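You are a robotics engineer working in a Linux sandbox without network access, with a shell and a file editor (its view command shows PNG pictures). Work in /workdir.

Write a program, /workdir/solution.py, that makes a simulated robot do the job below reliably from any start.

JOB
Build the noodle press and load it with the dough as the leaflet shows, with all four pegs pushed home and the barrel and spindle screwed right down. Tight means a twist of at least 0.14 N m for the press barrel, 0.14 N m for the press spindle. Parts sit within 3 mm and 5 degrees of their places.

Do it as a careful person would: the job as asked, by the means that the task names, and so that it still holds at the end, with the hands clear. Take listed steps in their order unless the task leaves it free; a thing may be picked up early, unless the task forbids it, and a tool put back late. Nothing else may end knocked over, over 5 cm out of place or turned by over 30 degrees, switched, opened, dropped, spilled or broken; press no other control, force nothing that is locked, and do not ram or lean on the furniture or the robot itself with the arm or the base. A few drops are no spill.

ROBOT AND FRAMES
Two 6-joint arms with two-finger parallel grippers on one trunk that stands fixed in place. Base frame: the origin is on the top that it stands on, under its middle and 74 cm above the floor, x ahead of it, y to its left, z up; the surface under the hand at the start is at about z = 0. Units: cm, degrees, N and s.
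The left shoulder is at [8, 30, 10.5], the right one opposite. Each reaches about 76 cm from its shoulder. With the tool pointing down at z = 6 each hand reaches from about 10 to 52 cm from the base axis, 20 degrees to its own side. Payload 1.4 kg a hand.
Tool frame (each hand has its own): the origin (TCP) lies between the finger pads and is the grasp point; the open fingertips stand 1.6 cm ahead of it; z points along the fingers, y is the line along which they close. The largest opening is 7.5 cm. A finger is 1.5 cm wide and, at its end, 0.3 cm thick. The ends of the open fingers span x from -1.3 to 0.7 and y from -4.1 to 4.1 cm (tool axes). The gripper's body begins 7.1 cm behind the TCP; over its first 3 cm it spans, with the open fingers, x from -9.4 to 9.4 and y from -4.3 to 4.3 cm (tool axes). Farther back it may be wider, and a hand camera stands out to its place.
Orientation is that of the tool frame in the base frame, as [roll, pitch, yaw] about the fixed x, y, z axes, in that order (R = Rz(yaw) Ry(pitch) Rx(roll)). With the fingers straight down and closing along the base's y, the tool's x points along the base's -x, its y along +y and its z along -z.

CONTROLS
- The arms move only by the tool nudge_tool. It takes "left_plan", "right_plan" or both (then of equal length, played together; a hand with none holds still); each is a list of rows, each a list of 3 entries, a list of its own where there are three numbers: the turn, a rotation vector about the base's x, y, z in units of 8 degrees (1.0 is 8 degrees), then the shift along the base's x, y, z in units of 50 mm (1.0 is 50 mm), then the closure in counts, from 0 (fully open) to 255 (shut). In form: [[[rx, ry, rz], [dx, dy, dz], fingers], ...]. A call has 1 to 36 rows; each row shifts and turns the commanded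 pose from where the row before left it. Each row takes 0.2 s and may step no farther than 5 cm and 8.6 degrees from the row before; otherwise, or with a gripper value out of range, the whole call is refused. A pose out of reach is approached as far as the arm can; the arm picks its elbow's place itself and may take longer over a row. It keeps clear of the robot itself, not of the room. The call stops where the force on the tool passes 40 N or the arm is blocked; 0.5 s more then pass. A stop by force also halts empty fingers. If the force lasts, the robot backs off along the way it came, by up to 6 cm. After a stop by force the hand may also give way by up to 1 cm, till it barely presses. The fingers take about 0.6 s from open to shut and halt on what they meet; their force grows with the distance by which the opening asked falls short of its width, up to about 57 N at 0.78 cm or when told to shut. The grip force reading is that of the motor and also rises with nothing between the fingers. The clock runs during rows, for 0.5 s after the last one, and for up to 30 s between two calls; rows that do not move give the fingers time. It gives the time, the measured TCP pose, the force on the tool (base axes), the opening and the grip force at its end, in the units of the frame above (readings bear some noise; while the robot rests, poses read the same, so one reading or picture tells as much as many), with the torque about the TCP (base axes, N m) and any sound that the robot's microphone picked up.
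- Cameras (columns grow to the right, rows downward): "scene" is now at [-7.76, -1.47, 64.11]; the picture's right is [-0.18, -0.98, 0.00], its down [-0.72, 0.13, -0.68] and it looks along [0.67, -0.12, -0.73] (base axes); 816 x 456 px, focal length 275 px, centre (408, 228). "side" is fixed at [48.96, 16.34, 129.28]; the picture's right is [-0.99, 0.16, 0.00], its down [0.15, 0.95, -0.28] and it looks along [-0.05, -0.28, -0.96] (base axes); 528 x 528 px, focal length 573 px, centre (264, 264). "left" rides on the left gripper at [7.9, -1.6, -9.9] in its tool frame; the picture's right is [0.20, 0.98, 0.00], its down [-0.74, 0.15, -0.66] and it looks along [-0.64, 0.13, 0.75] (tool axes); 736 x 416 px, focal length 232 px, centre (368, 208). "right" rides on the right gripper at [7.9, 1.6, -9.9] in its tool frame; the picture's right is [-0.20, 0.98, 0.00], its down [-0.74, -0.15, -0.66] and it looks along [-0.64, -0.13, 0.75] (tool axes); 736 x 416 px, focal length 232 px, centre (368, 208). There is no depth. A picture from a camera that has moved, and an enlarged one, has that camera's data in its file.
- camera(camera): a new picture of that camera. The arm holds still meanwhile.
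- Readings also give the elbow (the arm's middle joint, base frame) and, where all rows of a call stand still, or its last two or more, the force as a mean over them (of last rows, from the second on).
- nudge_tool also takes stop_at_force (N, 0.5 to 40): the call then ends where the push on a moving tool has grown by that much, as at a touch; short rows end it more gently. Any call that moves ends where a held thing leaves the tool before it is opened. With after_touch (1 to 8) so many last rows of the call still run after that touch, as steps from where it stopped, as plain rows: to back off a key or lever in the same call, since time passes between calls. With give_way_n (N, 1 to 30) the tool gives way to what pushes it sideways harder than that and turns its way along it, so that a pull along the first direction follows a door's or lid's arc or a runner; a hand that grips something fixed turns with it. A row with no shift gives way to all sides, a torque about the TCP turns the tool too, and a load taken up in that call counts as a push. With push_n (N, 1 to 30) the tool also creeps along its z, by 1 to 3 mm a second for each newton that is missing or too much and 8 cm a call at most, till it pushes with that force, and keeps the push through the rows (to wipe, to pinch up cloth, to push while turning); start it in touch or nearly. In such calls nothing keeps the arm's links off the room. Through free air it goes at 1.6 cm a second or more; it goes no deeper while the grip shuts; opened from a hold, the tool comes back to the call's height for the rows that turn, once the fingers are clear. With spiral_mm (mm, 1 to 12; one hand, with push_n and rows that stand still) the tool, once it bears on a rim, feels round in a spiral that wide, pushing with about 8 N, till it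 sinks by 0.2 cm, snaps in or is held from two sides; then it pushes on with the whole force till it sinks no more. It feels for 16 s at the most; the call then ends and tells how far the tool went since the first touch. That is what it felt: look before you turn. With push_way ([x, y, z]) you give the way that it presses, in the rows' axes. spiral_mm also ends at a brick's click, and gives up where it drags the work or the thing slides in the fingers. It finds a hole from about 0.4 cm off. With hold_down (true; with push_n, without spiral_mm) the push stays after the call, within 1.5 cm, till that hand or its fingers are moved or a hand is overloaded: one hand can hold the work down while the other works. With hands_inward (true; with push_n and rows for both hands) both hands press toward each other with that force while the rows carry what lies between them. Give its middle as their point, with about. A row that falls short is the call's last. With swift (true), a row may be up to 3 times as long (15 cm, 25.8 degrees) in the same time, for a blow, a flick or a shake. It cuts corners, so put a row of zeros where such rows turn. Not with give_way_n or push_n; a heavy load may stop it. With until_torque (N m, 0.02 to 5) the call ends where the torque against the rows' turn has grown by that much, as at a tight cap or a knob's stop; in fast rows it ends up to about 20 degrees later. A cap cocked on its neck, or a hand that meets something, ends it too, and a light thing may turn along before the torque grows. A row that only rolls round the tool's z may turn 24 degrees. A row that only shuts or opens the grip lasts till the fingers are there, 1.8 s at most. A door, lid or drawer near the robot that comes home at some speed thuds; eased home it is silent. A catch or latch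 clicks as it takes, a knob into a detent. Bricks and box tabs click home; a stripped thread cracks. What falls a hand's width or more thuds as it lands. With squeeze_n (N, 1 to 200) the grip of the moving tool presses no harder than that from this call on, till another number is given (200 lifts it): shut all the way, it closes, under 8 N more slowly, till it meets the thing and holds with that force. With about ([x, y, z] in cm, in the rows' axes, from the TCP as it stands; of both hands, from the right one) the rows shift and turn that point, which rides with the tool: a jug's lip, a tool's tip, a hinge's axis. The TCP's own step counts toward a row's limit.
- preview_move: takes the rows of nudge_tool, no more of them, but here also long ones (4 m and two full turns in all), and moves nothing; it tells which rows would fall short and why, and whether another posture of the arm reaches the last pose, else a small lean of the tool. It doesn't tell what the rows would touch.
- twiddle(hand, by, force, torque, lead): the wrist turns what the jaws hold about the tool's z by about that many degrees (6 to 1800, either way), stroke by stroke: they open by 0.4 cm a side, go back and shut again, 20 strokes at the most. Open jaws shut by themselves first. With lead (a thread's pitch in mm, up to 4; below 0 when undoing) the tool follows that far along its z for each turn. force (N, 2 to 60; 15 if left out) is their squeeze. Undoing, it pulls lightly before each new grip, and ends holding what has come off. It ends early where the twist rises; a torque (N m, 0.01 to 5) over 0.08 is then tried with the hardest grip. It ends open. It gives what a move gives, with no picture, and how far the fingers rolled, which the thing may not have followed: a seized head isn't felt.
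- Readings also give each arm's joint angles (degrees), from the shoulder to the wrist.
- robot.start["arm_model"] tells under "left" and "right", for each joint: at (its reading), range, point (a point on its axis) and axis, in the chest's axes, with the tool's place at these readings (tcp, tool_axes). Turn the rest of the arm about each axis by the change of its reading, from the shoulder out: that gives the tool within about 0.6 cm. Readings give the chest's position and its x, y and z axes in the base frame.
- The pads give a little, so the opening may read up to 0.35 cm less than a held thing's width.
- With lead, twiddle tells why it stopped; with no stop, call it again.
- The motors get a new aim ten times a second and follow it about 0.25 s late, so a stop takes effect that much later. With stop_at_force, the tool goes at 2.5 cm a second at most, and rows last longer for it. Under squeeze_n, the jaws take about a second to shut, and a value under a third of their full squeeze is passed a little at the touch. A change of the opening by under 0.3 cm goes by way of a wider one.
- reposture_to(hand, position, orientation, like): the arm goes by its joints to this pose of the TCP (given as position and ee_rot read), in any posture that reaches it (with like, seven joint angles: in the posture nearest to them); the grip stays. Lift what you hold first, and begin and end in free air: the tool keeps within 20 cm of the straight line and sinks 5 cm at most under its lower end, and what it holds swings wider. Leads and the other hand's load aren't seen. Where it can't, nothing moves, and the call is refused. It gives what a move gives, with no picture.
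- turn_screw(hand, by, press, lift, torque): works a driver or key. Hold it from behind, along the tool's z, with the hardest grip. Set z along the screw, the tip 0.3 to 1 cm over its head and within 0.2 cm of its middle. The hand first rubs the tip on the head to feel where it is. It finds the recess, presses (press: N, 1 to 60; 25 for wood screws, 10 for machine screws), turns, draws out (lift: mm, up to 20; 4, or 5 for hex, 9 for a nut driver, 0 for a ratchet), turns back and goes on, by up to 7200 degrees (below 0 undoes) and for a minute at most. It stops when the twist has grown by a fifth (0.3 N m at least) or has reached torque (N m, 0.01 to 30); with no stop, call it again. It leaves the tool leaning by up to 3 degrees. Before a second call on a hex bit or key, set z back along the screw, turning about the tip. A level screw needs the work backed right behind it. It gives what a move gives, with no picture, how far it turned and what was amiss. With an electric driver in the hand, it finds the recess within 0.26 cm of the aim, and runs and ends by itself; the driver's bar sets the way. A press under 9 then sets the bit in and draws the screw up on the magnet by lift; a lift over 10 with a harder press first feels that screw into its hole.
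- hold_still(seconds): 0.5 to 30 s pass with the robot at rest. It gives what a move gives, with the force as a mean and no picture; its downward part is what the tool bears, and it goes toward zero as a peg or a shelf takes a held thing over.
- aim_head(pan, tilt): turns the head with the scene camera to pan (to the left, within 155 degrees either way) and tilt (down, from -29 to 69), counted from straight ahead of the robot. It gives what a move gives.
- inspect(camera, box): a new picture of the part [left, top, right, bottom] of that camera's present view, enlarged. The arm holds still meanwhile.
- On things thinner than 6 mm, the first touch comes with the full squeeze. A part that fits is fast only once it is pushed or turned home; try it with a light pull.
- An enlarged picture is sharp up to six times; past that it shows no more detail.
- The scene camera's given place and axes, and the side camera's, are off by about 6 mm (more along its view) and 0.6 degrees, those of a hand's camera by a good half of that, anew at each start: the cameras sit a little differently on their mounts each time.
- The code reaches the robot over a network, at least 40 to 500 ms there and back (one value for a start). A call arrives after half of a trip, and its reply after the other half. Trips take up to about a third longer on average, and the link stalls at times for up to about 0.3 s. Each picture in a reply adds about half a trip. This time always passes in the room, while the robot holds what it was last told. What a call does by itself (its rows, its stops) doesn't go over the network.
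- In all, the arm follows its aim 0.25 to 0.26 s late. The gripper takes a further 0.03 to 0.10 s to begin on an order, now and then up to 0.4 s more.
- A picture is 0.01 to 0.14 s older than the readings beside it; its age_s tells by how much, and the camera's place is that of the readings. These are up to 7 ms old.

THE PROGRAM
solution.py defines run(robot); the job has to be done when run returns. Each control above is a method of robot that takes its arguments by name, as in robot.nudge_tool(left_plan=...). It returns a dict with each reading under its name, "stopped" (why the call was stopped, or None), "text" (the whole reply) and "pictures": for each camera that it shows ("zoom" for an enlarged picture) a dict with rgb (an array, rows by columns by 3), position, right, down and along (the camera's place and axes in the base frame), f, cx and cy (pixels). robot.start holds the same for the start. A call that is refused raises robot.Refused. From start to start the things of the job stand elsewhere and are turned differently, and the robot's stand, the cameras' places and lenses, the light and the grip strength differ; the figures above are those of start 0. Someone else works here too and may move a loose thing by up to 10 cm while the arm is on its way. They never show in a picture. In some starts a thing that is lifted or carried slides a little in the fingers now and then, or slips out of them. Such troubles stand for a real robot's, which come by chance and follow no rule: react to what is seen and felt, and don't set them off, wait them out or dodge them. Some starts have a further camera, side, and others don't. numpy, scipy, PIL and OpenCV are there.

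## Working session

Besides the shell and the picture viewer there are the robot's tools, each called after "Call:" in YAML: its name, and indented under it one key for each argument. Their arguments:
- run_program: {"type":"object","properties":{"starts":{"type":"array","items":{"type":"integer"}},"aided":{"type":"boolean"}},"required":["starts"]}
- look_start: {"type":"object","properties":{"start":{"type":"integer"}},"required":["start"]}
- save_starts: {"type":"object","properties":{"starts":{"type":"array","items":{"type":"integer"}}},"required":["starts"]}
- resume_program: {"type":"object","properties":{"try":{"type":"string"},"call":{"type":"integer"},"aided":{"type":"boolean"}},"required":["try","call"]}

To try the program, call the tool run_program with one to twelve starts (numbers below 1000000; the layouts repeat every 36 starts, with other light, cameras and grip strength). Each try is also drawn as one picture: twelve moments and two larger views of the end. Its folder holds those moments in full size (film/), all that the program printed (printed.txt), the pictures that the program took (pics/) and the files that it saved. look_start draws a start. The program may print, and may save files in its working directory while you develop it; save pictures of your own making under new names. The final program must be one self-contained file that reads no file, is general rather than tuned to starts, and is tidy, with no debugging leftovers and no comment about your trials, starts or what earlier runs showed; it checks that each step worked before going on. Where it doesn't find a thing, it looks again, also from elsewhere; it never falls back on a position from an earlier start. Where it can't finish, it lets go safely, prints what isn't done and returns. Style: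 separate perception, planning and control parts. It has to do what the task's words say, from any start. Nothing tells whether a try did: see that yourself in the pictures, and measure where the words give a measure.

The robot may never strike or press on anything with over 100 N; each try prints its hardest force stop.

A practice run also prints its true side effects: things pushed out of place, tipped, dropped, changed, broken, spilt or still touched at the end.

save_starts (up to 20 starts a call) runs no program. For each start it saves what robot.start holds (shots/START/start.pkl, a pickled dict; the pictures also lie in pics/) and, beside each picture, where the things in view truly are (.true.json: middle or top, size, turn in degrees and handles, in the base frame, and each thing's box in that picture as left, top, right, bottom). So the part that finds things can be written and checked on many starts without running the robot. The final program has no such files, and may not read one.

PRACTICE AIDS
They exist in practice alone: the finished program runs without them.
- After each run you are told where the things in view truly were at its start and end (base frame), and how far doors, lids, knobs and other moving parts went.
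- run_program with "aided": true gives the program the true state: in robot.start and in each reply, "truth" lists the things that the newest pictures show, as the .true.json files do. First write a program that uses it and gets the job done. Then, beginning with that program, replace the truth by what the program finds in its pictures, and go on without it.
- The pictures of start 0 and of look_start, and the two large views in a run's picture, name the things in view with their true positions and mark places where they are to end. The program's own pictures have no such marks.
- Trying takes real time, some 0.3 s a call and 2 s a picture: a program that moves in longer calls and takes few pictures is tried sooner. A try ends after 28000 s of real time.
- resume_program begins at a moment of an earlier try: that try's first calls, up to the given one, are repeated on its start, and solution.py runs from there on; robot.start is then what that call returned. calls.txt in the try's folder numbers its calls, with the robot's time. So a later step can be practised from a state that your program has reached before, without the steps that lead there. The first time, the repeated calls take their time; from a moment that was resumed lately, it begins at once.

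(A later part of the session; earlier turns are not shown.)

```bash
cd /workdir; diff -r /tmp/src_041 src | head -400
```

```text
diff -r /tmp/src_041/25_parts.py src/25_parts.py
309c309
< def peg_seat(name, side, z):
---
> def peg_seat(name, side, z, drop):
311c311
<     return Seat(name, PEG, pose, np.array([side, 0.0, 0.0]), 3.2, 1.8, 0.65)
---
>     return Seat(name, PEG, pose, np.array([side, 0.0, 0.0]), 3.2, drop, 2.45 - drop)
319,320c319,320
<     peg_seat('first lower peg', -1, BED_TOP),
<     peg_seat('second lower peg', 1, BED_TOP),
---
>     peg_seat('first lower peg', -1, BED_TOP, 1.8),
>     peg_seat('second lower peg', 1, BED_TOP, 1.8),
326,327c326,327
<     peg_seat('first upper peg', -1, BEAM_TOP),
<     peg_seat('second upper peg', 1, BEAM_TOP),
---
>     peg_seat('first upper peg', -1, BEAM_TOP, 1.6),
>     peg_seat('second upper peg', 1, BEAM_TOP, 1.6),
diff -r /tmp/src_041/32_finder.py src/32_finder.py
14d13
<            'shaded white': ((0.02, 0.05, 0.0), (0.1, 0.2, 0.8)),
15a15
> SHADED_COLOURS = dict(COLOURS, white=((0.02, 0.05, 0.0), (0.1, 0.2, 0.8)))      # the table passes for this white
27,28c27,28
<     def __init__(self, view):
<         self.view = view
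---
>     def __init__(self, view, colours):
>         self.view, self.colours = view, colours
46c46
<         mean, width = COLOURS[colour]
---
>         mean, width = self.colours[colour]
71,72c71,72
<     def __init__(self, view, world):
<         self.view, self.world, self.colours = view, world, Colours(view)
---
>     def __init__(self, view, world, colours=COLOURS):
>         self.view, self.world, self.colours = view, world, Colours(view, colours)
79c79,80
<         spots = spots[self.world.over_table(spots, 1.5)]
---
>         leaflet = Obstacles([(LEAFLET, tray.T) for tray in self.world.all(FITTINGS_TRAY)])
>         spots = spots[self.world.over_table(spots, 1.5) & (leaflet.gap(spots[:, None] + 3 * UP) > -0.8)]
98c99,101
<         chosen = np.argsort(-colour)[:12000]
---
>         beside = spots[:, None] + UP * size[2] / 2 + 0.8 * kind.bulk * rot_z(np.arange(0, 360, 45))[:, :3, 0]
>         beside = self.colours.match(kind.colour, beside).mean(1).repeat(len(poses) // max(len(spots), 1))
>         chosen = np.argsort((kind.bulk < 12) * 0.5 * beside - colour)[:12000]
diff -r /tmp/src_041/40_eyes.py src/40_eyes.py
211a212,225
>     def identify(self, thing, views, least):
>         """Tries all the ways in which a small part may lie about here; gives how well the best of them fits."""
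>         finder, best = Finder(views[0], self.world, SHADED_COLOURS), (least, thing.T)
>         self.world.things.remove(thing)
>         for rest in thing.kind.rests:
>             for T in finder.guesses(thing.kind, rest, thing.centre[:2] + [[-2.5], [2.5]])[:2]:
>                 trial = Thing(thing.kind, T)
>                 if finder.rate(trial, self.world.things) > self.SEEN and not finder.clashes(trial):
>                     quality = self.measure(trial, views, [resting_spread(self.world, trial, 0.4, 8)] * 2) - 0.08
>                     best = max(best, (quality, trial.T), key=lambda pair: pair[0])
>         self.world.things.append(thing)
>         quality, thing.T = best
>         return quality
> 
229,232c243,248
<         if self.measure(thing, views, doubts) > self.SEEN:
<             return True
<         thing.T = before
<         return False
---
>         quality = self.measure(thing, views, doubts)
>         if quality < 0.68 and thing.kind.bulk < 12:
>             quality = self.identify(thing, views, quality)
>         if quality <= self.SEEN:
>             thing.T = before
>         return quality > self.SEEN
285c301
<         return Colours(view).match('shaded white', apply(press.T, top)[None]).mean() > 0.5
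---
>         return Colours(view, SHADED_COLOURS).match('white', apply(press.T, top)[None]).mean() > 0.5
diff -r /tmp/src_041/52_holds.py src/52_holds.py
19c19
< def best_holds(room, grips, poses, way, shunned, gap=FINGER_GAP, extra=0.0):
---
> def best_holds(room, grips, poses, way, shunned, gap=FINGER_GAP, extra=0.0, from_above=False):
22c22,23
<     Holds near the shunned poses of the tool, at which something has gone wrong, cost more."""
---
>     Holds near the shunned poses of the tool, at which something has gone wrong, cost more.
>     A hand that comes from above sees more of a small part than one that comes along its fingers."""
46c47,48
<     for direction, lean, price in ((backward, 0, 0.0), (UP + 0 * backward, 0, 0.1), (level_way, 10, 0.2)):
---
>     prices = (0.5, 0.0, 0.7) if from_above else (0.0, 0.1, 0.2)
>     for direction, lean, price in zip((backward, UP + 0 * backward, level_way), (0, 0, 10), prices):
86c88
<     return best_holds(room, grips, T @ poses, way, shunned, extra=extra)
---
>     return best_holds(room, grips, T @ poses, way, shunned, extra=extra, from_above=kind is PEG)
diff -r /tmp/src_041/54_planner.py src/54_planner.py
58,59c58,59
<     def at_seat(self, arm, seat, grips):
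<         return holds_at_seat(arm.model, self.bodies(arm), self.world.one(BASE).T, seat, grips, self.shunned)
---
>     def at_seat(self, arm, seat, grips, without=()):
>         return holds_at_seat(arm.model, self.bodies(arm, without), self.world.one(BASE).T, seat, grips, self.shunned)
264c264
<         gives = {arm: self.at_seat(arm, seat, seat.kind.grips) for arm in self.arms}
---
>         gives = {arm: self.at_seat(arm, seat, seat.kind.grips, parts) for arm in self.arms}
diff -r /tmp/src_041/60_arm.py src/60_arm.py
21a22
>     DRIFT = 0.3      # the share of a long move's miss that is put down to the commanded pose, which isn't told
131a133,135
>             if length(self.aim - start) > 40 and not self.held:
>                 self.command = moved(self.command, self.DRIFT * step_between(*self.linkage.tool(np.array([self.aim, self.q]))))
>                 unexplained -= self.DRIFT * miss
diff -r /tmp/src_041/70_skills.py src/70_skills.py
88a89,100
>     def examine(self, part):
>         """Looks at a part from as near as a hand's camera safely gets."""
>         corners = apply(part.T, part.shape.vertices())
>         top = np.r_[part.centre[:2], corners[:, 2].max() + 0.5]
>         options = [(length(arm.model.tool(q)[:3, 3] - top), arm, q) for arm in self.arms
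>                    for q in self.planner.lookouts(arm) if self.eyes.near_sight(arm, q, top[None])[0]]
>         if options:
>             _, arm, q = min(options, key=lambda option: option[0])
>             self.travel(arm, q, OPEN)
>             if not self.eyes.look(arm, part, corners):
>                 raise Mishap('the %s is not where it seemed to be' % part.kind.name, part)
> 
158c170
<         if tilt_of(part.T) < 1:
---
>         if part.kind.falls_to(part.T)[1] < 5:
diff -r /tmp/src_041/80_job.py src/80_job.py
125c125,130
<             move = self.planner.move_to_seat(seat)
---
>             try:
>                 move = self.planner.move_to_seat(seat)
>             except Stuck:
>                 for part in self.world.all(seat.kind):
>                     self.examine(part)
>                 move = self.planner.move_to_seat(seat)
171,172c176,180
<             if fitting.distance() > max(stop, seat.drop) + 0.35:
<                 return fitting.distance() < seat.drop + seat.slack
---
>             if fitting.distance() > max(stop + 0.35, seat.drop + seat.slack):
>                 return False
>         lag = fitting.distance() - seat.drop
>         if seat.kind is PEG and lag > 0.12:
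>             arm.slide(fitting.tool_at(seat.drop - lag), 0.12, False)
```

```bash
cd /workdir; cat src/32_finder.py; cat dev/det2.py; cat dev/sv.py; ls shots | head -50
```

```text
# ======================================================================
# Perception: finding things
# ======================================================================

# Mean and spread of log(red / green), log(green / blue) and log(green), against the grey of the table.
COLOURS = {'red wood': ((0.42, 0.33, -0.75), (0.075, 0.12, 0.65)),
           'pale wood': ((0.27, 0.50, -0.2), (0.055, 0.085, 0.6)),
           'tray wood': ((0.16, 0.29, -0.1), (0.04, 0.06, 0.5)),
           'dark wood': ((0.18, 0.09, -1.0), (0.07, 0.09, 0.4)),
           'brass': ((0.33, 1.25, -0.4), (0.16, 0.36, 0.9)),
           'white': ((0.02, 0.05, 0.5), (0.05, 0.09, 0.35)),
           'steel': ((0.0, -0.01, -0.3), (0.04, 0.05, 0.8))}
SHADED_COLOURS = dict(COLOURS, white=((0.02, 0.05, 0.0), (0.1, 0.2, 0.8)))      # the table passes for this white
TABLE = np.array([(-6, -74), (68, 68)])


def grid(low, high, step):
    xs, ys = (np.arange(a, b + step / 2, step) for a, b in zip(low, high))
    return np.stack(np.meshgrid(xs, ys, [0.0]), -1).reshape(-1, 3)


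class Colours:
    """How well each pixel of a view matches each material, from 0 to 1."""

    def __init__(self, view, colours):
        self.view, self.colours = view, colours
        self.logs = np.log(cv2.GaussianBlur(view.rgb, (0, 0), 0.8).astype(np.float32) + 4)
        table = grid((5, -55), (66, 55), 1.0)
        table = table[view.inside(view.project(table)) & (view.local(table)[:, 2] > 3)]
        table = table[~view.covered(table)]
        values = sample(self.logs, view.project(table)[None])[0] if len(table) > 200 else self.logs[::8, ::8]
        values = values.reshape(-1, 3)
        for tolerance in (0.3, 0.1):
            self.grey = np.median(values, 0) if tolerance < 0.2 else np.zeros(3)
            tint = np.ptp(values - self.grey, axis=1)
            values = values[tint <= max(tolerance, np.percentile(tint, 5))]
        self.grey = np.median(values, 0)

    def match(self, colour, points):
        """The match at the pixels of points, given as an array of shape (rows, columns, 3)."""
        pixels = self.view.project(points)
        cells = np.clip(np.round(pixels), 0, self.view.size - 1).astype(int)
        red, green, blue = np.moveaxis(self.logs[cells[..., 1], cells[..., 0]] - self.grey, -1, 0)
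        mean, width = self.colours[colour]
        off = sum(((value - m) / w) ** 2 for value, m, w in zip((red - green, green - blue, green), mean, width))
        return np.where(self.view.inside(pixels, 0), 1 / (1 + (off / 5) ** 3), 0.0)


def resting_spread(world, thing, move, turn):
    """How far a thing's pose may be off: it lies flat, unless it lies across a tray's rim."""
    corners = apply(thing.T, thing.shape.vertices())
    floors = world.floor_at(corners[corners[:, 2] < corners[:, 2].min() + 1.2])
    leans = thing.kind in KIT and (np.ptp(floors) > 0 or 4 < tilt_of(thing.T) < 170)
    tilt, rise = (5.0, 0.35) if leans else (0.15, 0.04)
    if thing.kind.period == 0 and abs(thing.T[2, 2]) > 0.9:
        turn = 0.01
    return spread((tilt, tilt, turn), (move, move, rise))


def edge_on_spread(T, move):
    """How far a post may be off; as it is gripped edge-on, a picture then tells little of its distance and turn."""
    axes = np.kron(np.eye(2), T[:3, :3])
    return axes @ spread((0.15, 0.15, 0.3), (move, 0.04, 0.04)) @ axes.T


class Finder:
    """Finds things in a view by their colours and edges."""

    def __init__(self, view, world, colours=COLOURS):
        self.view, self.world, self.colours = view, world, Colours(view, colours)

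    def guesses(self, kind, rest, area):
        """The few poses in an area at which a thing that rests so looks most likely."""
        view, size = self.view, np.ptp(apply(rest, kind.shape.vertices()), axis=0)
        step = float(np.clip(size[:2].min() / 8, 0.4, 0.7)) if kind in KIT else 1.0
        spots = grid(*area, step)
        leaflet = Obstacles([(LEAFLET, tray.T) for tray in self.world.all(FITTINGS_TRAY)])
        spots = spots[self.world.over_table(spots, 1.5) & (leaflet.gap(spots[:, None] + 3 * UP) > -0.8)]
        spots[:, 2] = self.world.floor_at(spots) * (kind in KIT)
        if kind.bulk < 12:
            spots = np.concatenate([spots] + [apply(T, grid((-11.5, -half), (11.5, half), step))
                                              for T, half in self.world.ledges()])
        middles = spots + UP * size[2] / 2
        around = grid((-1, -1), (1, 1), 1) * size[:2].min() * 0.3
        likely = (self.colours.match(kind.colour, middles[:, None] + around).mean(1) > 0.15)
        spots = spots[likely & (view.local(middles)[:, 2] > 4)]
        spots = spots[~view.covered(spots + UP * size[2] / 2)]
        if kind.period == 0 and abs(rest[2, 2]) > 0.9:
            sight_lines = spots - view.eye
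            poses = shift(spots) @ rot_z(np.arctan2(sight_lines[:, 1], sight_lines[:, 0]) / RAD) @ rest
        else:
            pace = min(15.0, 1.5 * step / (size[:2].max() / 2) / RAD)
            yaws = np.arange(0, kind.period if rest is ORIGIN else 360, pace) if kind in KIT else np.arange(-130, -50, pace)
            poses = (shift(spots)[:, None] @ rot_z(yaws) @ rest).reshape(-1, 4, 4)
        colour = np.concatenate([self.colours.match(kind.colour, apply(some, kind.core)).mean(1)
                                 for some in np.array_split(poses, len(poses) // 5000 + 1)])
        beside = spots[:, None] + UP * size[2] / 2 + 0.8 * kind.bulk * rot_z(np.arange(0, 360, 45))[:, :3, 0]
        beside = self.colours.match(kind.colour, beside).mean(1).repeat(len(poses) // max(len(spots), 1))
        chosen = np.argsort((kind.bulk < 12) * 0.5 * beside - colour)[:12000]
        chosen = chosen[colour[chosen] > 0.3]
        poses, score = poses[chosen], np.sqrt(colour[chosen])
        eyes = (inverse(poses) @ np.r_[view.eye, 1])[:, :3]
        _, groups = np.unique(np.round(unit(eyes) * 4) @ [1, 10, 100], return_inverse=True)
        for group in np.unique(groups):
            members = np.flatnonzero(groups == group)
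            points, tangents, weights = kind.shape.visible_edges(eyes[members].mean(0), 90)
            pixels = view.project(apply(poses[members], points))
            ahead = view.project(apply(poses[members], points + 0.1 * tangents))
            edges = view.edge_map(0.75 * step * view.pixels_per_cm(poses[members[0], :3, 3]))
            score[members] *= edges.at(pixels, ahead - pixels) @ weights / weights.sum()
        picks = []
        if kind is POST and rest is ORIGIN:
            picks = [tray.T @ slot for tray in self.world.all(FRAME_TRAY) for slot in RACK]
        while len(picks) < 2 + 2 * KIT.get(kind, 1) and len(score) and score.max() > 0.04:
            picks.append(poses[score.argmax()])
            near = np.linalg.norm(poses[:, :3, 3] - picks[-1][:3, 3], axis=1) < 3 * step
            score[near & (np.sum(poses[:, :3, :3] * picks[-1][:3, :3], (1, 2)) > 2)] = 0
        return picks

    def rate(self, thing, others):
        """Lays a thing on the view's edges, and tells how well the view bears it out, from 0 to 1."""
        sight = Sight(self.view, thing.shape, thing, [(other.shape, other) for other in others])
        doubt = resting_spread(self.world, thing, 0.5, min(25, 150 / thing.kind.bulk))
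        quality = locate([sight], thing, [doubt, doubt], (0.35, 0.15))
        if thing.kind is SPINDLE:
            quality = find_bar([sight], thing)
        if not thing.upright():
            self.world.set_on_floor(thing, self.view.eye - thing.centre)
        return quality * self.looks_like(thing, sight)

    def looks_like(self, thing, sight):
        """Near 1 if enough of the thing is in sight and has its colour."""
        core = apply(thing.T, thing.kind.core)
        seen = self.view.inside(self.view.project(core)) & ~sight.hidden(core)
        if seen.mean() < 0.3:
            return 0.0
        colour = self.colours.match(thing.kind.colour, core[seen]).mean()
        return float(min(1.0, 0.15 + 1.2 * colour) * min(1.0, 0.55 + 0.6 * seen.mean()))

    def shows(self, points, without=None):
        """Which points the view shows, for all that is known to stand in the way."""
        others = [(thing.shape, thing) for thing in self.world.things if thing is not without]
        hidden = Sight(self.view, None, None, others).hidden(points)
        return self.view.inside(self.view.project(points)) & (self.view.local(points)[:, 2] > 3) & ~hidden

    def review(self):
        """Forgets the parts that the view should show and doesn't, and follows those that have shifted."""
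        for thing in list(self.world.things):
            if self.shows(apply(thing.T, thing.kind.core), thing).mean() > (0.6 if thing.kind in KIT else 0.2):
                seen = copy.copy(thing)
                if self.rate(seen, [other for other in self.world.things if other is not thing]) < 0.42:
                    if thing.kind in KIT:
                        self.world.things.remove(thing)
                elif length(seen.centre - thing.centre) > 0.5:
                    thing.T = seen.T

    def find_trays(self):
        """Finds both trays, and from them how high and how level the camera truly is."""
        trays = [Thing(kind, T) for kind, ys in ((FRAME_TRAY, (5, 66)), (FITTINGS_TRAY, (-60, -5)))
                 for T in self.guesses(kind, ORIGIN, np.c_[(24, 50), ys])[:1]]
        for tray in trays:
            tray.cov = resting_spread(self.world, tray, 3, 8)
        self.view.camera.cov = spread(0.7, 0.7)
        qualities = fit([Sight(self.view, tray.shape, tray) for tray in trays], (1.2, 0.8, 0.5, 0.3, 0.15))
        self.view.camera.cov = None
        self.world.things += [Thing(tray.kind, tray.T) for tray, quality in zip(trays, qualities) if quality > 0.4]

    def find(self, wanted, area=TABLE):
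        """Adds to the world what it finds of the wanted kinds, up to so many of each."""
        wanted, added = dict(wanted), []
        for lying, good in ((False, 0.54), (True, 0.6)):
            found = []
            for kind in (kind for kind, count in wanted.items() if count > 0):
                for rest in kind.rests[1:] if lying else kind.rests[:1]:
                    found += [self.world.new_thing(kind, T) for T in self.guesses(kind, rest, area)]
            rated = [(self.rate(thing, self.world.things), thing) for thing in found]
            for score, thing in sorted(rated, key=lambda pair: -pair[0] - 0.004 * pair[1].kind.bulk):
                if score > good - 0.1 and wanted[thing.kind] > 0 and not self.clashes(thing):
                    if self.rate(thing, self.world.things) > good and not self.clashes(thing):
                        self.world.things.append(thing)
                        added.append(thing)
                        wanted[thing.kind] -= not self.world.doubts_about(thing)
        return added

    def clashes(self, thing):
        """Whether a thing would be off the table, inside another, or only another's picture."""
        core, eye = apply(thing.T, thing.kind.core), self.view.eye
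        holders = [tray for tray in self.world.all(FITTINGS_TRAY)
                   if thing.kind is SPINDLE and thing.upright() and length(apply(tray.T, SOCKET) - thing.T[:3, 3]) < 1.5]
        for shape, T in self.world.bodies(holders):
            if np.mean(Obstacles([(shape, T)]).gap(core[:, None]) < -0.1) > (0.3 if shape is LEAFLET else 0.15):
                return True
        behind = eye + 2 * (core - eye)
        for other in self.world.things:
            if other.kind.colour == thing.kind.colour or (thing.kind is DIE and other.kind in (BED, BEAM, BASE)):
                back = inverse(other.T)
                if other.shape.hides(apply(back, eye), apply(back, behind)).mean() > 0.6:
                    return True
        return False
src=open('/workdir/dev/det.py').read(); exec(src[:src.index('files=')])
ims=[]
for k,kind,area in eval(sys.argv[1]):
    D=pickle.load(open('runs/009_start%d/pano.pkl'%k,'rb')); p=stitch(D['wide'],D['tiles']); covers=[(ARM_FEET,ORIGIN,0.3)]
    for h in ('left','right'):
        m=ArmModel(h); covers.append((arm_shape(m,m.linkage.solve(readT(D['read'],h))),ORIGIN,0.3))
    v=View(p,Estimate(camT(p)),covers); w=World(); F=Finder(v,w)
    if kind in KIT: F.find_trays()
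    print(k,kind.name,[(t['centre'],t['yaw']) for t in D['truth'] if KIND[t['name']] is kind]); ss=[]
    for T in F.guesses(kind,ORIGIN,np.array(area)):
        t=Thing(kind,T); s=F.rate(t,w.things); si=Sight(v,t.shape,t); q=fit([si],(.15,)); print('  ',T[:3,3],round(yaw_of(T)),'->',t.T[:3,3],round(yaw_of(t.T)),'%.2f q %.2f looks %.2f'%(s,q[0],F.looks_like(t,si))); ss.append(si)
    if ss:
        u=v.project(ss[0].pose.centre).astype(int); im=draw(v,ss[:1]); u=np.clip(u,[300,230],v.size-[300,230]); ims.append(im[u[1]-230:u[1]+230,u[0]-300:u[0]+300])
sheet(ims,3,'pics/a.png')
exec(open('/workdir/dev/off.py').read())
import json
def pic(path):
    d=json.load(open(path+'.json')); d['rgb']=cv2.imread(path+'.png')[...,::-1].copy(); return d
def survey_of(run,n=None):
    "wide picture and its tiles"
    D='/workdir/runs/%s/pics/'%run
    ks=sorted(int(os.path.basename(f).split('_')[0]) for f in glob.glob(D+'*_scene.png'))
    k=ks[1] if n is None else ks[n] if n<0 else min(ks,key=lambda x:abs(x-n))
    wide=pic(D+'%03d_scene'%k); tiles=[]
    for j in range(k+1,k+14):
        if not os.path.exists(D+'%03d_zoom.png'%j): break
        tiles.append(pic(D+'%03d_zoom'%j))
    return wide,tiles
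def parked():
    job=Job(Rob(_R()))
    for a in job.arms: a.q=a.aim=Planner.PARK.copy()
    return job
def first_view(job,run):
    wide,tiles=survey_of(run); job.eyes.scene=Estimate(camera_pose(wide))
    return View(stitch(wide,tiles,8/3),job.eyes.scene,job.eyes.arm_covers())
0
1
10
11
12
13
14
15
16
17
18
19
2
20
21
22
23
24
25
3
4
5
6
7
8
9
```

```bash
cd /workdir; cat dev/off.py; cat src/40_eyes.py
```

```text
# offline: job=offline('runs/012_start4','ready')
import os,pickle,sys,time,glob
os.makedirs('/tmp/off',exist_ok=True); os.chdir('/tmp/off')
exec(''.join(open(f).read() for f in sorted(glob.glob('/workdir/src/*.py')))+open('/workdir/dev/harness.py').read())
_LOG=sys.stdout
class _R:
    start=pickle.load(open('/workdir/shots/0/start.pkl','rb')); Refused=Exception
def offline(run,name):
    job=Job(Rob(_R())); load(job,'/workdir/%s/st_%s.pkl'%(run,name)); job.planner.reserved=job.planner.site[None] if job.planner.site is not None else None; return job


# ======================================================================
# Perception: looking with the robot's cameras
# ======================================================================

def camera_pose(picture):
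    T = shift(picture['position'])
    T[:3, :3] = Rotation.from_matrix(np.c_[picture['right'], picture['down'], picture['along']]).as_matrix()
    return T


def stitch(wide, tiles, zoom):
    """One large picture from a wide one and enlarged parts of it."""
    size = tuple(np.round(np.array(wide['rgb'].shape[1::-1]) * zoom).astype(int))
    rgb = cv2.resize(wide['rgb'], size, interpolation=cv2.INTER_CUBIC)
    cx, cy, f = wide['cx'] * zoom, wide['cy'] * zoom, wide['f'] * zoom
    for tile in tiles:
        k = tile['f'] / f
        M = np.array([[k, 0, tile['cx'] - 0.5 - k * (cx - 0.5)], [0, k, tile['cy'] - 0.5 - k * (cy - 0.5)]])
        cv2.warpAffine(tile['rgb'], M, size, rgb, cv2.INTER_LINEAR | cv2.WARP_INVERSE_MAP, cv2.BORDER_TRANSPARENT)
    return {'rgb': rgb, 'f': f, 'cx': cx, 'cy': cy}


class Eyes:
    """Keeps the world and the arms' models up to date with what the cameras show."""
    SEEN, HELD = 0.45, 0.3      # how well a view has to bear out a thing on the table, and one in the hand
    NEAR = 30.0      # a hand's camera finds things up to so far away

    def __init__(self, robot, world, arms):
        self.robot, self.world, self.arms = robot, world, arms
        self.scene = None      # the scene camera; the head stays where it is, so its pose is learnt once
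        self.lenses = {camera: View(picture, None) for camera, picture in robot.start['pictures'].items()}

    def picture(self, camera):
        return self.robot.camera(camera=camera)['pictures'][camera]

    def enlarged(self, camera, view, low, high):
        """An enlarged picture that takes in these corners (pixels) of a camera's view."""
        size = view.size * np.clip(np.max((high - low) / view.size), 0.17, 1.0)
        corner = np.clip((low + high - size) / 2, 0, view.size - size)
        box = [int(round(value)) for value in np.r_[corner, corner + size]]
        return self.robot.inspect(camera=camera, box=box)['pictures']['zoom']

    def arm_covers(self, without=None):
        covers = [(arm_shape(arm.model, arm.q), ORIGIN, 0.4) for arm in self.arms if arm is not without]
        return covers + [(ARM_FEET, ORIGIN, 0.3)]

    def survey(self, area=TABLE):
        """A sharp view of an area of the table by the scene camera."""
        wide = self.picture('scene')
        self.scene = self.scene or Estimate(camera_pose(wide))
        view = self.lenses['scene'] = View(wide, self.scene)
        pixels = view.project(np.r_[grid(*area, 2.0), [(52, np.clip(y, *area[:, 1]), 26) for y in (0, 60)]])
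        low, high = np.clip([pixels.min(0), pixels.max(0)], 0, view.size)
        zoom = 8 / 3
        tile = view.size / zoom
        xs, ys = (np.linspace(a, max(a, b - t), int(np.ceil((b - a) / t))) for a, b, t in zip(low, high, tile))
        tiles = [self.enlarged('scene', view, np.array(corner), corner + tile) for corner in itertools.product(xs, ys)]
        return View(stitch(wide, tiles, zoom), self.scene, self.arm_covers())

    def sights(self, view, estimates):
        """A sight for each thing whose middle is in view; estimates maps things to their poses."""
        pairs = [(thing.shape, estimate) for thing, estimate in estimates.items()]
        sights = {}
        for thing, estimate in estimates.items():
            points = apply(estimate.T, thing.shape.vertices())
            if np.any(view.inside(view.project(points), -150) & (view.local(points)[:, 2] > 3)):
                sights[thing] = Sight(view, thing.shape, estimate, [pair for pair in pairs if pair[1] is not estimate])
        return sights

    def map_table(self):
        """Finds trays and parts afresh, and settles the scene camera's pose by all of them together."""
        self.scene, self.world.things = None, []
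        view = self.survey()
        finder = Finder(view, self.world)
        finder.find_trays()
        finder.find(KIT)
        for thing in self.world.things:
            thing.cov = resting_spread(self.world, thing, 2, 8)
        self.scene.cov = spread(0.3, 0.3)
        fit(list(self.sights(view, {thing: thing for thing in self.world.things}).values()))
        for estimate in self.world.things + [self.scene]:
            estimate.cov = None
        self.world.rack_posts()
        return self.blind_spots(finder)

    def review_table(self):
        """Looks the table over anew; gives the spots on it that the scene camera doesn't show."""
        finder = Finder(self.survey(), self.world)
        finder.review()
        finder.find(self.world.missing())
        self.world.rack_posts()
        return self.blind_spots(finder)

    def blind_spots(self, finder):
        spots = grid(*TABLE, 2.5) + UP
        spots = spots[self.world.over_table(spots, 1.5) & (Obstacles(self.world.bodies()).gap(spots[:, None]) > 0.5)]
        return spots, ~finder.shows(spots)

    def search_near(self, arm):
        """Looks for the missing parts with a hand's camera."""
        views = self.hand_views(arm)
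        self.place_camera(arm, views)
        eye = views[0].eye[:2]
        area = np.clip([eye - self.NEAR, eye + self.NEAR], *TABLE)
        Finder(views[0], self.world).find(self.world.missing(), area)

    def near_sight(self, arm, q, spots):
        """Which spots a hand's camera would show from close by, with the arm in a posture."""
        camera = Estimate(arm.model.tool(q) @ arm.model.mount)
        covers = [(shape, T, 0.0) for shape, T in self.world.bodies()] + [(hand_shape(OPEN), arm.model.tool(q), 0.5)]
        view = self.lenses[arm.side].seen_from(camera, covers)
        view.riders = []
        shown = (view.inside(view.project(spots), 30) & (view.local(spots)[:, 2] > 3)
                 & (np.linalg.norm(spots[:, :2] - view.eye[:2], axis=1) < self.NEAR - 3))
        shown[shown] = ~view.covered(spots[shown])
        return shown

    def calibrate_fingers(self, arm):
        """Learns how the hand camera sits from its picture of the open fingers."""
        mount = Estimate(arm.model.mount, spread(0.3, 0.3))
        sight = Sight(View(self.picture(arm.side), mount), finger_outline(), Estimate(ORIGIN))
        align([sight], mount)
        quality, = fit([sight], (0.3, 0.15, 0.1), {mount: arm.model.mount})
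        if quality > self.SEEN:
            arm.model.mount = mount.T
        return quality > self.SEEN

    def hand_views(self, arm, focus=None):
        """The hand camera's view, and an enlarged one of the points of focus."""
        camera, back = arm.model.camera(arm.q), inverse(arm.model.mount)
        riders = [(hand_shape(arm.opening), back, 0.12)]
        views = [View(self.picture(arm.side), camera, self.arm_covers(arm), riders)]
        self.lenses[arm.side] = views[0]
        if focus is not None:
            pixels = views[0].project(focus)
            picture = self.enlarged(arm.side, views[0], pixels.min(0) - 25, pixels.max(0) + 25)
            views.append(View(picture, camera, views[0].covers, riders))
        return views

    def measure_held(self, arm, views):
        """Corrects where the held part sits in the hand; gives how well the views show it."""
        held, to_tool = arm.held, inverse(arm.tool)
        covers = [(thing.shape, to_tool @ thing.T, 0.1) for thing in self.world.things]
        sights = [Sight(view.seen_from(Estimate(arm.model.mount), covers), held.shape, held) for view in views]
        firm = (0.8, 0.4, 0.8)      # a part seen end-on hardly shows its lean, so that is trusted till it has slipped
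        doubts = [spread(firm, (0.15, 0.06, 0.15)), spread(firm, (0.8, 0.1, 0.8)), spread((3, 12, 5), (0.7, 0.15, 0.7))]
        if held.kind.give:      # its squashed outline says little about its distance
            axis = np.r_[0, 0, 0, held.T[:3, 2]]
            doubts = [spread(0.5, 0.02) + np.outer(axis, axis) * slide ** 2 for slide in (0.15, 0.5)] + doubts[2:]
        held.T = arm.taken
        quality = locate(sights, held, doubts, (0.35, 0.18, 0.09), 0.5 if held.kind.give else 0.62)
        if quality < self.HELD:
            held.T = arm.taken
        if np.any(np.greater(distance_between(arm.taken, held.T), (0.45, 2))):
            arm.taken = held.T
        if np.any(np.greater(distance_between(inverse(arm.grip.pose), held.T), (0.8, 7))):
            arm.grip = arm.grip._replace(pose=inverse(held.T))
        for view in views:
            view.riders.append((held.shape, inverse(arm.model.mount) @ held.T, 0.1))
        return quality

    def place_camera(self, arm, views, loose=()):
        """Fits the hand camera to the known things, and teaches the arm's model; loose things don't count."""
        camera = views[0].camera
        start, doubt = camera.T, camera.cov
        for press in filter(self.world.is_press, self.world.things):
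            press.T = level(shift(-press.T[2, 3] * UP) @ press.T)
        best = None
        for wide in (False, True):
            estimates = {thing: Estimate(thing.T, resting_spread(self.world, thing, 0.2, 0.7))
                         for thing in self.world.things}
            for thing in loose:
                if thing and (wide or not self.world.is_press(thing)):
                    estimates[thing].cov = resting_spread(self.world, thing, 1.0, 8)
            by_view = [self.sights(view, estimates) for view in views]
            camera.T, camera.cov = start, 4 * doubt
            if wide:
                align(list(by_view[0].values()), camera)
            camera.cov = doubt
            sights = [sight for sights in by_view for sight in sights.values()]
            fit(sights, (0.5, 0.25, 0.1), {camera: start})
            weight = sum(sight.weights.sum() for sight in sights)
            quality = sum(sight.weights @ sight.support for sight in sights) / (weight + 10)
            if best is None or quality > best[0]:
                best = quality, camera.T, camera.cov, estimates, by_view
            if quality > 0.62:
                break
        quality, camera.T, camera.cov, estimates, by_view = best
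        if quality > 0.35:
            arm.model.learn(arm.q, camera)
        else:
            camera.T = start
        camera.cov = None
        return quality, estimates

    def measure(self, thing, views, doubts):
        """Corrects a thing's pose if the views show it; gives how well they do."""
        estimate = Estimate(thing.T)
        others = [(other.shape, other) for other in self.world.things if other is not thing]
        sights = [Sight(view, thing.shape, estimate, others) for view in views]
        quality = locate(sights, estimate, doubts, (0.4, 0.2, 0.09), 0.66)
        if thing.kind is SPINDLE:
            quality = find_bar(sights, estimate)
        if quality > self.SEEN:
            thing.T = estimate.T
            if not thing.upright():
                self.world.set_on_floor(thing, views[0].eye - thing.centre)
        return quality

    def identify(self, thing, views, least):
        """Tries all the ways in which a small part may lie about here; gives how well the best of them fits."""
        finder, best = Finder(views[0], self.world, SHADED_COLOURS), (least, thing.T)
        self.world.things.remove(thing)
        for rest in thing.kind.rests:
            for T in finder.guesses(thing.kind, rest, thing.centre[:2] + [[-2.5], [2.5]])[:2]:
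                trial = Thing(thing.kind, T)
                if finder.rate(trial, self.world.things) > self.SEEN and not finder.clashes(trial):
                    quality = self.measure(trial, views, [resting_spread(self.world, trial, 0.4, 8)] * 2) - 0.08
                    best = max(best, (quality, trial.T), key=lambda pair: pair[0])
        self.world.things.append(thing)
        quality, thing.T = best
        return quality

    def look(self, arm, thing=None, focus=None):
        """Looks with a hand's camera; tells whether it shows the held part, and the thing if one is given."""
        views = self.hand_views(arm, focus)
        if arm.held and self.measure_held(arm, views) < self.HELD:
            return False
        edge_on = thing and thing.kind is POST and thing.upright()
        quality, estimates = self.place_camera(arm, views, [] if edge_on else [thing])
        if not thing:
            return bool(arm.held) or quality > self.SEEN
        before, thing.T = thing.T, estimates[thing].T
        if edge_on:
            for tray in self.world.all(FRAME_TRAY):
                thing.T = racked(thing.T, estimates[tray].T)
            doubts = [edge_on_spread(thing.T, move) for move in (0.25, 0.8)]
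        else:
            near = (0.2, 0.8) if self.world.is_press(thing) else (0.4, 3)
            doubts = [resting_spread(self.world, thing, *size) for size in (near, (0.8, min(15, 80 / thing.kind.bulk)))]
        quality = self.measure(thing, views, doubts)
        if quality < 0.68 and thing.kind.bulk < 12:
            quality = self.identify(thing, views, quality)
        if quality <= self.SEEN:
            thing.T = before
        return quality > self.SEEN

    def head_view(self, focus):
        """An enlarged view of some points by the scene camera, whose pose may be corrected by what it shows."""
        wide = self.lenses['scene']
        pixels = wide.project(focus)
        picture = self.enlarged('scene', wide, pixels.min(0) - 15, pixels.max(0) + 15)
        return View(picture, Estimate(self.scene.T, spread(0.2, 0.3)), self.arm_covers())

    def look_from_head(self, arm, focus):
        """Measures the held part against the press with the scene camera; tells whether it shows both."""
        if self.measure_held(arm, self.hand_views(arm)) < self.HELD:
            return False
        press, view = self.world.one(BASE), self.head_view(focus)
        head, hand = view.camera, arm.model.camera(arm.q)
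        load = Shape().joined(arm.held.shape, inverse(arm.model.mount) @ arm.held.T)
        sights = [Sight(view, press.shape, press, [(load, hand)]), Sight(view, load, hand, [(press.shape, press)])]
        expected = {head: head.T, hand: hand.T}
        align(sights[:1], head, 400)
        align(sights[1:], hand, 400)
        seen = min(fit(sights, (0.4, 0.2, 0.1), expected)) > self.SEEN
        if seen:
            arm.model.learn(arm.q, hand)
        return seen

    def look_at_seat(self, arm, seat, place, doubts):
        """Measures a part that is expected at a place in the base's frame; gives its pose there, or None."""
        press, taken = self.world.one(BASE), self.world.seated.get(seat)
        corners = apply(press.T @ place, seat.kind.shape.vertices())
        views = self.hand_views(arm, corners if seat.kind.bulk < 12 else None)
        self.world.set_seat(seat, place)
        self.place_camera(arm, views, [press])
        self.measure(press, views, [spread((0.15, 0.15, 0.8), (0.2, 0.2, 0.06)), spread((0.2, 0.2, 2), (0.5, 0.5, 0.1))])
        self.world.set_seat(seat, None)
        part = Thing(seat.kind, press.T @ place)
        quality = self.measure(part, views, doubts)
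        found = inverse(press.T) @ part.T
        if taken is None or not seat.holds(found):
            quality *= Finder(views[0], self.world).looks_like(part, Sight(views[0], None, None, [(press.shape, press)]))
        self.world.set_seat(seat, taken)
        return found if quality > self.SEEN and seat.distance(found) > -0.45 else None

    def dough_in_barrel(self):
        """Whether the scene camera shows the dough's white top down in the barrel."""
        press = self.world.one(BASE)
        view = self.head_view(apply(press.T, press.shape.vertices()))
        sights = [Sight(view, press.shape, press)]
        align(sights, view.camera, 400)
        fit(sights)
        eye = apply(inverse(press.T), view.eye)
        top = grid((-1.2, -1.2), (1.2, 1.2), 0.2) + PLUNGER_Z * UP
        mouth = top + (eye - top) * (BARREL_TOP - PLUNGER_Z) / (eye[2] - PLUNGER_Z)
        top = top[(np.hypot(*top[:, :2].T) < 1.3) & (np.hypot(*mouth[:, :2].T) < 1.7)]
        return Colours(view, SHADED_COLOURS).match('white', apply(press.T, top)[None]).mean() > 0.5
```

```bash
cd /workdir; cat src/80_job.py src/90_run.py
```

```text
# ======================================================================
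# Control: building the press
# ======================================================================

class Fitting:
    """A held part on its way into a seat; distances count from the seat, along the entry."""

    def __init__(self, arm, press, seat, hold):
        self.arm, self.press, self.seat, self.part = arm, press, seat, arm.held
        self.place = shift(-seat.offset(seat.drop)) @ inverse(press.T) @ hold.part
        self.back = inverse(hold.tool) @ hold.back
        self.standoff = seat.travel + STANDOFF

    @property
    def entry(self):
        return self.press.T[:3, :3] @ self.seat.entry

    def part_at(self, distance):
        return self.press.T @ shift(self.seat.offset(distance)) @ self.place

    def tool_at(self, distance):
        return self.part_at(distance) @ inverse(self.part.T)

    def distance(self):
        return ((self.arm.tool @ self.part.T)[:3, 3] - self.part_at(0)[:3, 3]) @ self.entry

    def nose(self, distance):
        """The corners of the part's leading end."""
        corners = self.part.shape.vertices()
        depth = corners @ self.place[:3, :3].T @ self.seat.entry
        return apply(self.part_at(distance), corners[depth < depth.min() + 2.9])

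    def focus(self):
        """Points round the spot where part and press meet."""
        return np.r_[self.nose(self.standoff), self.nose(self.standoff - 3)]


class Screwing:
    """A threaded part on the press and the hand that turns it; headings count in the base's frame."""

    def __init__(self, world, seat, turning):
        self.world, self.seat, self.arm, self.grip = world, seat, turning.arm, turning.grip
        self.first, self.last = turning.heading, turning.heading - turning.span
        self.middle = turning.heading - turning.span / 2
        self.opening = opening_for(self.grip.width, 0.6)

    @property
    def place(self):
        return self.world.seated[self.seat]

    def height(self):
        return self.place[2, 3] - self.seat.pose[2, 3]

    def tool_at(self, heading):
        return self.world.one(BASE).T @ shift(self.place[:3, 3]) @ rot_z(heading) @ self.grip.pose

    def heading(self):
        fingers = (inverse(self.world.one(BASE).T) @ self.arm.tool)[:3, 2]
        return self.middle + wrap(azimuth(fingers) - self.middle)

    def arc_to(self, heading):
        return self.tool_at(np.linspace(self.heading(), heading, 12)[1:])

    def start(self):
        """The heading at which the next stroke begins, and how wide the part is between the fingers there."""
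        if self.seat.kind is not SPINDLE:
            return self.first, self.grip.width
        bar = yaw_of(self.place)
        knob = self.first - max(0.0, (self.first - bar + 12) % 180 - 24)
        ends = self.first - max(0.0, (self.first - bar + 96) % 180 - 6)
        return max((knob, 3.0), (ends, self.grip.width))

    def note_turn(self, degrees):
        sunk = min(PITCH * degrees / 360, max(self.height(), 0))
        self.world.set_seat(self.seat, shift(-sunk * UP) @ self.place @ rot_z(-degrees))


class Builder(Hands):
    """The skills that put the parts together."""
    SNUG, TIGHT = 0.18, 0.2      # N m: where a stroke stops, and what counts as tight for all the reading's error
    PEG_HOME = 3.25              # a peg's head and its post together are no wider than this

    @property
    def press(self):
        return self.world.one(BASE)

    def carry_base(self, move):
        """Carries the base level and just over the table, since its ring gives little to hold."""
        arm, base, way = move.arm, move.part, move.put
        start = base.T
        self.pick(arm, base, move.take)
        tools = way @ inverse(start) @ move.take.part @ inverse(base.T)
        arm.trace(shift(HOVER * UP) @ tools, 0.25)
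        arm.slide(shift(0.6 * UP) @ tools[-1], 0.15)
        arm.slide(shift(-0.1 * UP) @ tools[-1], 0.1, False)
        self.release(arm, shift(BACK_OFF * UP) @ tools[-1], FINGER_GAP)
        base.T = way[-1]
        self.world.things.append(base)
        if not self.eyes.look(arm, base):
            raise Mishap('the base is not where it was set down', base)

    def place_base(self):
        """Brings the base to the site, where both arms reach round it."""
        if not self.press:
            raise Mishap('the base is not found')
        for _ in range(12):
            way = self.planner.way_for_base()
            move, turn = distance_between(way[0], way[-1])
            arrived = move < 1.5 and turn < 6
            obstacles = self.planner.in_the_way(way[:1] if arrived else way)
            if obstacles:
                self.make(self.planner.move_off_site(obstacles[0]))
            elif arrived:
                self.planner.site, self.planner.reserved = self.press.T, self.press.T[None]
                return
            else:
                self.carry_base(self.planner.move_along(way))
        raise Mishap('the base does not get to its site')

    def take_for(self, seat):
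        """Takes a part so that it can go into this seat; gives the arm that holds it."""
        for _ in range(6):
            try:
                move = self.planner.move_to_seat(seat)
            except Stuck:
                for part in self.world.all(seat.kind):
                    self.examine(part)
                move = self.planner.move_to_seat(seat)
            self.make(move)
            if move.arm.held:
                return move.arm
        raise Mishap('the %s was not got into the hand' % seat.name)

    def line_up(self, fitting):
        """Looks and corrects till the part waits right before its seat; fails if it has slid in the fingers."""
        arm, seat, grip = fitting.arm, fitting.seat, fitting.arm.grip
        for again in range(4):
            before = self.press.centre
            if not (self.eyes.look_from_head(arm, fitting.focus()) if arm.grip.blind
                    else self.eyes.look(arm, self.press, fitting.focus())):
                raise Mishap('the %s and its place are not both in sight' % seat.name)
            if again and length(self.press.centre - before) > 0.7:
                raise Mishap('the press shifts as the %s comes near' % seat.name)
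            if arm.grip is not grip:
                return False
            if arm.off(fitting.tool_at(fitting.distance())) < 0.35:
                break
            arm.settle(fitting.tool_at(fitting.standoff), 0.25)
        arm.settle(fitting.tool_at(seat.travel + 0.45), 0.11, 4)
        return True

    def wiggle(self, fitting, distance):
        """Circles and rocks the part a little while it is pushed toward a distance."""
        across, nose = unit(np.cross(fitting.entry, self.press.T[:3, 1])), fitting.nose(distance)
        rock = min(3.0, 40 / length(np.ptp(nose, axis=0)))
        tools = []
        for angle in range(0, 721, 30):
            swell = np.sin(angle / 4 * RAD)
            aside, axis = apply(turned_about((0, 0, 0), fitting.entry, np.array([angle, -angle])), [across])[:, 0]
            tools.append(shift(0.6 * swell * aside) @ turned_about(nose.mean(0), axis, rock * min(2 * swell, 1)))
        fitting.arm.trace(np.array(tools) @ fitting.tool_at(distance), 0.15, False)

    def push_in(self, fitting):
        """Brings the part from the standoff to where it is let go; tells whether it got there."""
        arm, seat = fitting.arm, fitting.seat
        step, beyond = (0.5, 0.0) if seat.kind is PEG else (3.0, 0.3)
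        snug = 0.13 if seat.kind is DIE else seat.slack
        stops = [*np.arange(seat.travel - 1, seat.drop + 0.2 * step, -step), seat.drop - beyond]
        for stop in stops:
            arm.slide(fitting.tool_at(stop), 0.12 if stop in (stops[0], stops[-1]) else 0.25, False)
            if fitting.distance() > max(stop + 0.35, seat.drop + snug):
                self.wiggle(fitting, max(stop - 0.3, fitting.distance() - 1.0))
                arm.slide(fitting.tool_at(stop), 0.12, False)
            if fitting.distance() > max(stop + 0.35, seat.drop + seat.slack):
                return False
        lag = fitting.distance() - seat.drop
        if seat.kind is PEG and lag > 0.12:
            arm.slide(fitting.tool_at(seat.drop - lag), 0.12, False)
        return True

    def lower_dough(self, fitting):
        """Lowers the dough into the barrel's mouth; tells whether it still hangs straight in its light grip."""
        arm, grip, drop = fitting.arm, fitting.arm.grip, fitting.seat.drop
        arm.slide(fitting.tool_at(drop), 0.12, False)
        if arm.off(fitting.tool_at(drop)) > 0.3:
            arm.shake_loose()
        return self.eyes.look(arm, None, fitting.nose(drop)) and arm.grip is grip and fitting.distance() < drop + 0.6

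    def insert(self, arm, seat):
        """Brings the held part into its seat, and keeps hold of it."""
        grip = fitting = None
        for _ in range(4):
            if arm.grip is not grip:
                grip = arm.grip
                hold, = self.planner.at_seat(arm, seat, [grip])
                if np.isinf(hold.cost):
                    raise Mishap('the %s cannot be fitted as it is held' % seat.name)
                fitting = Fitting(arm, self.press, seat, hold)
                self.travel(arm, arm.model.solve(fitting.tool_at(fitting.standoff)))
            if self.line_up(fitting):
                if self.lower_dough(fitting) if seat.kind is DOUGH else self.push_in(fitting):
                    return fitting
                arm.slide(fitting.tool_at(fitting.standoff), 0.25)
        raise Mishap('the %s does not go in' % seat.name)

    def let_go(self, fitting):
        arm, seat = fitting.arm, fitting.seat
        tool = fitting.tool_at(max(fitting.distance(), seat.drop))
        arm.slide(tool, 0.15, False)
        self.release(arm, tool @ fitting.back, 0.5)

    def start_thread(self, fitting):
        """Gives a threaded part its first turn, as far as the arm can go in this grip."""
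        arm, tool = fitting.arm, fitting.tool_at(fitting.distance() - 0.2)
        tools = turned_about(fitting.part_at(0)[:3, 3], UP, -np.arange(0, 61, 5.0)) @ tool
        room = Room(arm.model, self.planner.bodies(arm), [(fitting.part.shape, fitting.part_at(fitting.seat.drop))])
        costs = sum(room.cost(tools[1:] @ end, opening_for(arm.grip.width, 0.5)) for end in (ORIGIN, fitting.back))
        count = np.isfinite(np.cumsum(costs)).sum()
        if count > 2:
            arm.trace(tools[:count - 1], 0.5, False)
            fitting.place = fitting.place @ rot_z(-5.0 * (count - 2))

    def push_home(self, seat):
        """Pinches a peg's head and its post together, so that no force is left over to shift the press."""
        arm, hold = self.planner.pinch_for(seat)
        tool, back = (inverse(self.press.T) @ T for T in (hold.tool, hold.back))
        self.travel(arm, arm.model.solve(hold.back), OPEN)
        focus = apply(hold.part @ shift(np.outer((-2.5, 0), (1, 0, 0))), PEG.skin).reshape(-1, 3)
        if not self.eyes.look(arm, self.press, focus):
            raise Mishap('the %s is not in sight' % seat.name)
        tool, back = self.press.T @ tool, self.press.T @ back
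        inward = -self.press.T[:3, :3] @ seat.entry
        arm.settle(moved(tool, 0.5 * step_between(tool, back)), 0.2, 2)
        arm.settle(tool, 0.15, 2)
        arm.slide(shift(0.6 * inward) @ tool, 0.15, False)
        arm.shut(25)
        arm.shut(45)
        width = arm.opening
        arm.open(OPEN)
        arm.slide(tool, 0.3)
        arm.slide(back)
        if not self.PEG_HOME - 0.6 < width < self.PEG_HOME:
            raise Mishap('the %s is not home' % seat.name)
        self.world.set_seat(seat, seat.pose)

    def follow_thread(self, arm, seat):
        """Looks how far a threaded part has turned and sunk."""
        doubts = [spread((1, 1, 0.01), (0.15, 0.15, 0.2)), spread((2, 2, 0.01), (0.3, 0.3, 0.5))]
        T = self.eyes.look_at_seat(arm, seat, self.world.seated[seat], doubts)
        if T is None:
            raise Mishap('the %s is not seen on its thread' % seat.name)
        self.world.set_seat(seat, level(T))

    def stroke(self, screwing, squeeze):
        """Turns the part till the hand's range ends or the part resists; gives the twist that it then bears."""
        arm, start = screwing.arm, screwing.heading()
        arm.shut(squeeze)
        try:
            arm.trace(screwing.arc_to(screwing.last), 0.8 if screwing.height() > 0.2 else 0.5, False,
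                      until_torque=self.SNUG)
        except Mishap as stop:
            if 'torque' not in str(stop):
                raise
            arm.trace(screwing.arc_to(screwing.heading() - 5), 0.2, False)
        twist, turn = arm.torque[2], start - screwing.heading()
        arm.open(screwing.opening)
        screwing.note_turn(turn)
        return twist - arm.torque[2]

    def screw_down(self, seat):
        """Turns a part stroke by stroke till it is right down and tight."""
        screwing = Screwing(self.world, seat, self.planner.turning_for(seat))
        arm, firmness, tight = screwing.arm, 1.0, 0
        self.travel(arm, arm.model.solve(screwing.tool_at(screwing.middle) @ shift(0, 0, -BACK_OFF)), screwing.opening)
        self.follow_thread(arm, seat)
        arm.slide(screwing.tool_at(screwing.middle))
        try:
            for count in range(45):
                arm.trace(screwing.arc_to(screwing.start()[0]), 0.9)
                if seat.kind is SPINDLE or count % 3 == 0 or tight:
                    self.follow_thread(arm, seat)
                heading, width = screwing.start()
                if abs(heading - screwing.heading()) > 4:
                    arm.trace(screwing.arc_to(heading), 0.9)
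                if arm.off(screwing.tool_at(heading)) > 0.3:
                    arm.settle(screwing.tool_at(heading), 0.25, 2)
                twist = self.stroke(screwing, firmness * 80 / width)
                tight = tight + 1 if twist > self.TIGHT else 0
                if tight == 2:
                    break
                if not tight and twist > 0.1 and screwing.height() < 0.15:
                    firmness = min(1.25 * firmness, 2.0)
        finally:
            arm.open(screwing.opening)
            arm.trace(screwing.arc_to(screwing.middle), 0.9)
            arm.slide(arm.tool @ shift(0, 0, -BACK_OFF))
        self.follow_thread(arm, seat)
        if tight < 2 or screwing.height() > 0.25:
            raise Mishap('the %s is not right down and tight' % seat.name)

    def check_seat(self, arm, seat, place):
        """Looks at a seat. A part that sits right there counts as fitted, one that sits wrong as loose."""
        if seat.kind is DOUGH:
            self.park(arm)
            found = place if self.eyes.dough_in_barrel() else None
        else:
            doubts = [spread(2, 0.2), spread(5, 0.6), spread(8, 1.0)]
            if seat.kind is POST:
                doubts = [spread((0.7, 0.7, 0.5), (0.1, 0.1, rise)) for rise in (0.2, 0.8)]
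            found = self.eyes.look_at_seat(arm, seat, place, doubts)
        self.world.set_seat(seat, None)
        if found is not None and seat.holds(found):
            along = seat.distance(found) * (seat.kind is PEG or seat.kind in TURNING_GRIPS)
            turn = yaw_of(found) * (seat.kind is SPINDLE)
            self.world.set_seat(seat, shift(along * seat.entry) @ seat.pose @ rot_z(turn))
        elif found is not None:
            self.world.things.append(Thing(seat.kind, self.press.T @ found))

    def visit_seat(self, seat):
        """Checks a seat with an empty hand."""
        arm, hold = self.planner.view_of(seat)
        if seat.kind is not DOUGH:
            self.travel(arm, arm.model.solve(hold.back), opening_for(hold.grip.width))
        expected = shift(seat.offset(seat.drop * (seat.kind is not DOUGH))) @ seat.pose
        self.check_seat(arm, seat, self.world.seated.get(seat, expected))

    def fit_part(self, seat):
        arm = self.take_for(seat)
        fitting = self.insert(arm, seat)
        if seat.kind in TURNING_GRIPS:
            self.start_thread(fitting)
        distance = {PEG: fitting.distance(), DOUGH: 0.0}.get(seat.kind, seat.drop)
        place = shift(distance * seat.entry) @ fitting.place
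        self.let_go(fitting)
        self.world.set_seat(seat, place)
        self.check_seat(arm, seat, place)
        if seat not in self.world.seated:
            raise Mishap('the %s does not sit right' % seat.name)

    def do_step(self, seat):
        if seat not in self.world.seated:
            self.fit_part(seat)
        if seat.kind is PEG:
            self.push_home(seat)
        if seat.kind in TURNING_GRIPS:
            self.screw_down(seat)


class Job(Builder):
    """The leaflet's steps in their order."""
    TRIES = 9
    TROUBLES = Mishap, Stuck, np.linalg.LinAlgError

    def __init__(self, robot):
        super().__init__(robot)
        self.steps_left = list(LEAFLET_ORDER)

    def insist(self, step, seat=None):
        """Does a step; after a mishap it takes stock and tries again."""
        self.planner.shunned, trouble = [], None
        for _ in range(self.TRIES):
            try:
                if trouble:
                    self.take_stock(seat, getattr(trouble, 'suspect', None))
                return step(seat) if seat else step()
            except self.TROUBLES as error:
                trouble = error
                self.report(error)
        raise Stuck(str(trouble))

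    @staticmethod
    def report(trouble):
        print('Taking stock: %s.' % trouble)

    def take_stock(self, seat, suspect):
        """Gets both hands empty and out of the way, and looks where everything is."""
        self.clear_hands()
        if suspect in self.world.things:
            self.world.distrust(suspect)
        spots = self.eyes.review_table()
        if not self.press:
            self.search(*spots)
        if seat and self.press and (seat in self.world.seated or seat.kind in self.world.missing()):
            self.visit_seat(seat)
            if self.world.missing():
                self.clear_hands()
                spots = self.eyes.review_table()
        self.search(*spots)
        if not self.press:
            raise Mishap('the base is not found')

    def survey_table(self):
        """Maps the table from the head; gives the spots on it, and which of them are hidden."""
        self.fold_arms()
        for pan, tilt in ((0, 55), (8, 48), (-8, 62)):
            self.robot.aim_head(pan=pan, tilt=tilt)
            spots = self.eyes.map_table()
            if len(self.world.trays()) == 2:
                return spots
        raise Stuck('the trays are not found')

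    def get_ready(self):
        spots = self.survey_table()
        self.insist(self.calibrate_arms)
        self.insist(lambda: self.search(*spots))
        self.insist(self.planner.choose_site)

    def build(self):
        self.get_ready()
        self.insist(self.place_base)
        self.assemble()

    def assemble(self):
        while self.steps_left:
            self.insist(self.do_step, self.steps_left[0])
            del self.steps_left[0]

    def withdraw(self):
        """Sets down what is held and takes both hands away."""
        for _ in range(3):
            try:
                return self.clear_hands()
            except self.TROUBLES as error:
                self.report(error)
        print('The hands could not be taken clear.')


def run(robot):
    job = Job(robot)
    try:
        job.build()
        print('The press is built and loaded.')
    except Job.TROUBLES as trouble:
        print('Giving up: %s.' % trouble)
        print('Not done: %s.' % ', '.join(seat.name for seat in job.steps_left))
    job.withdraw()
```

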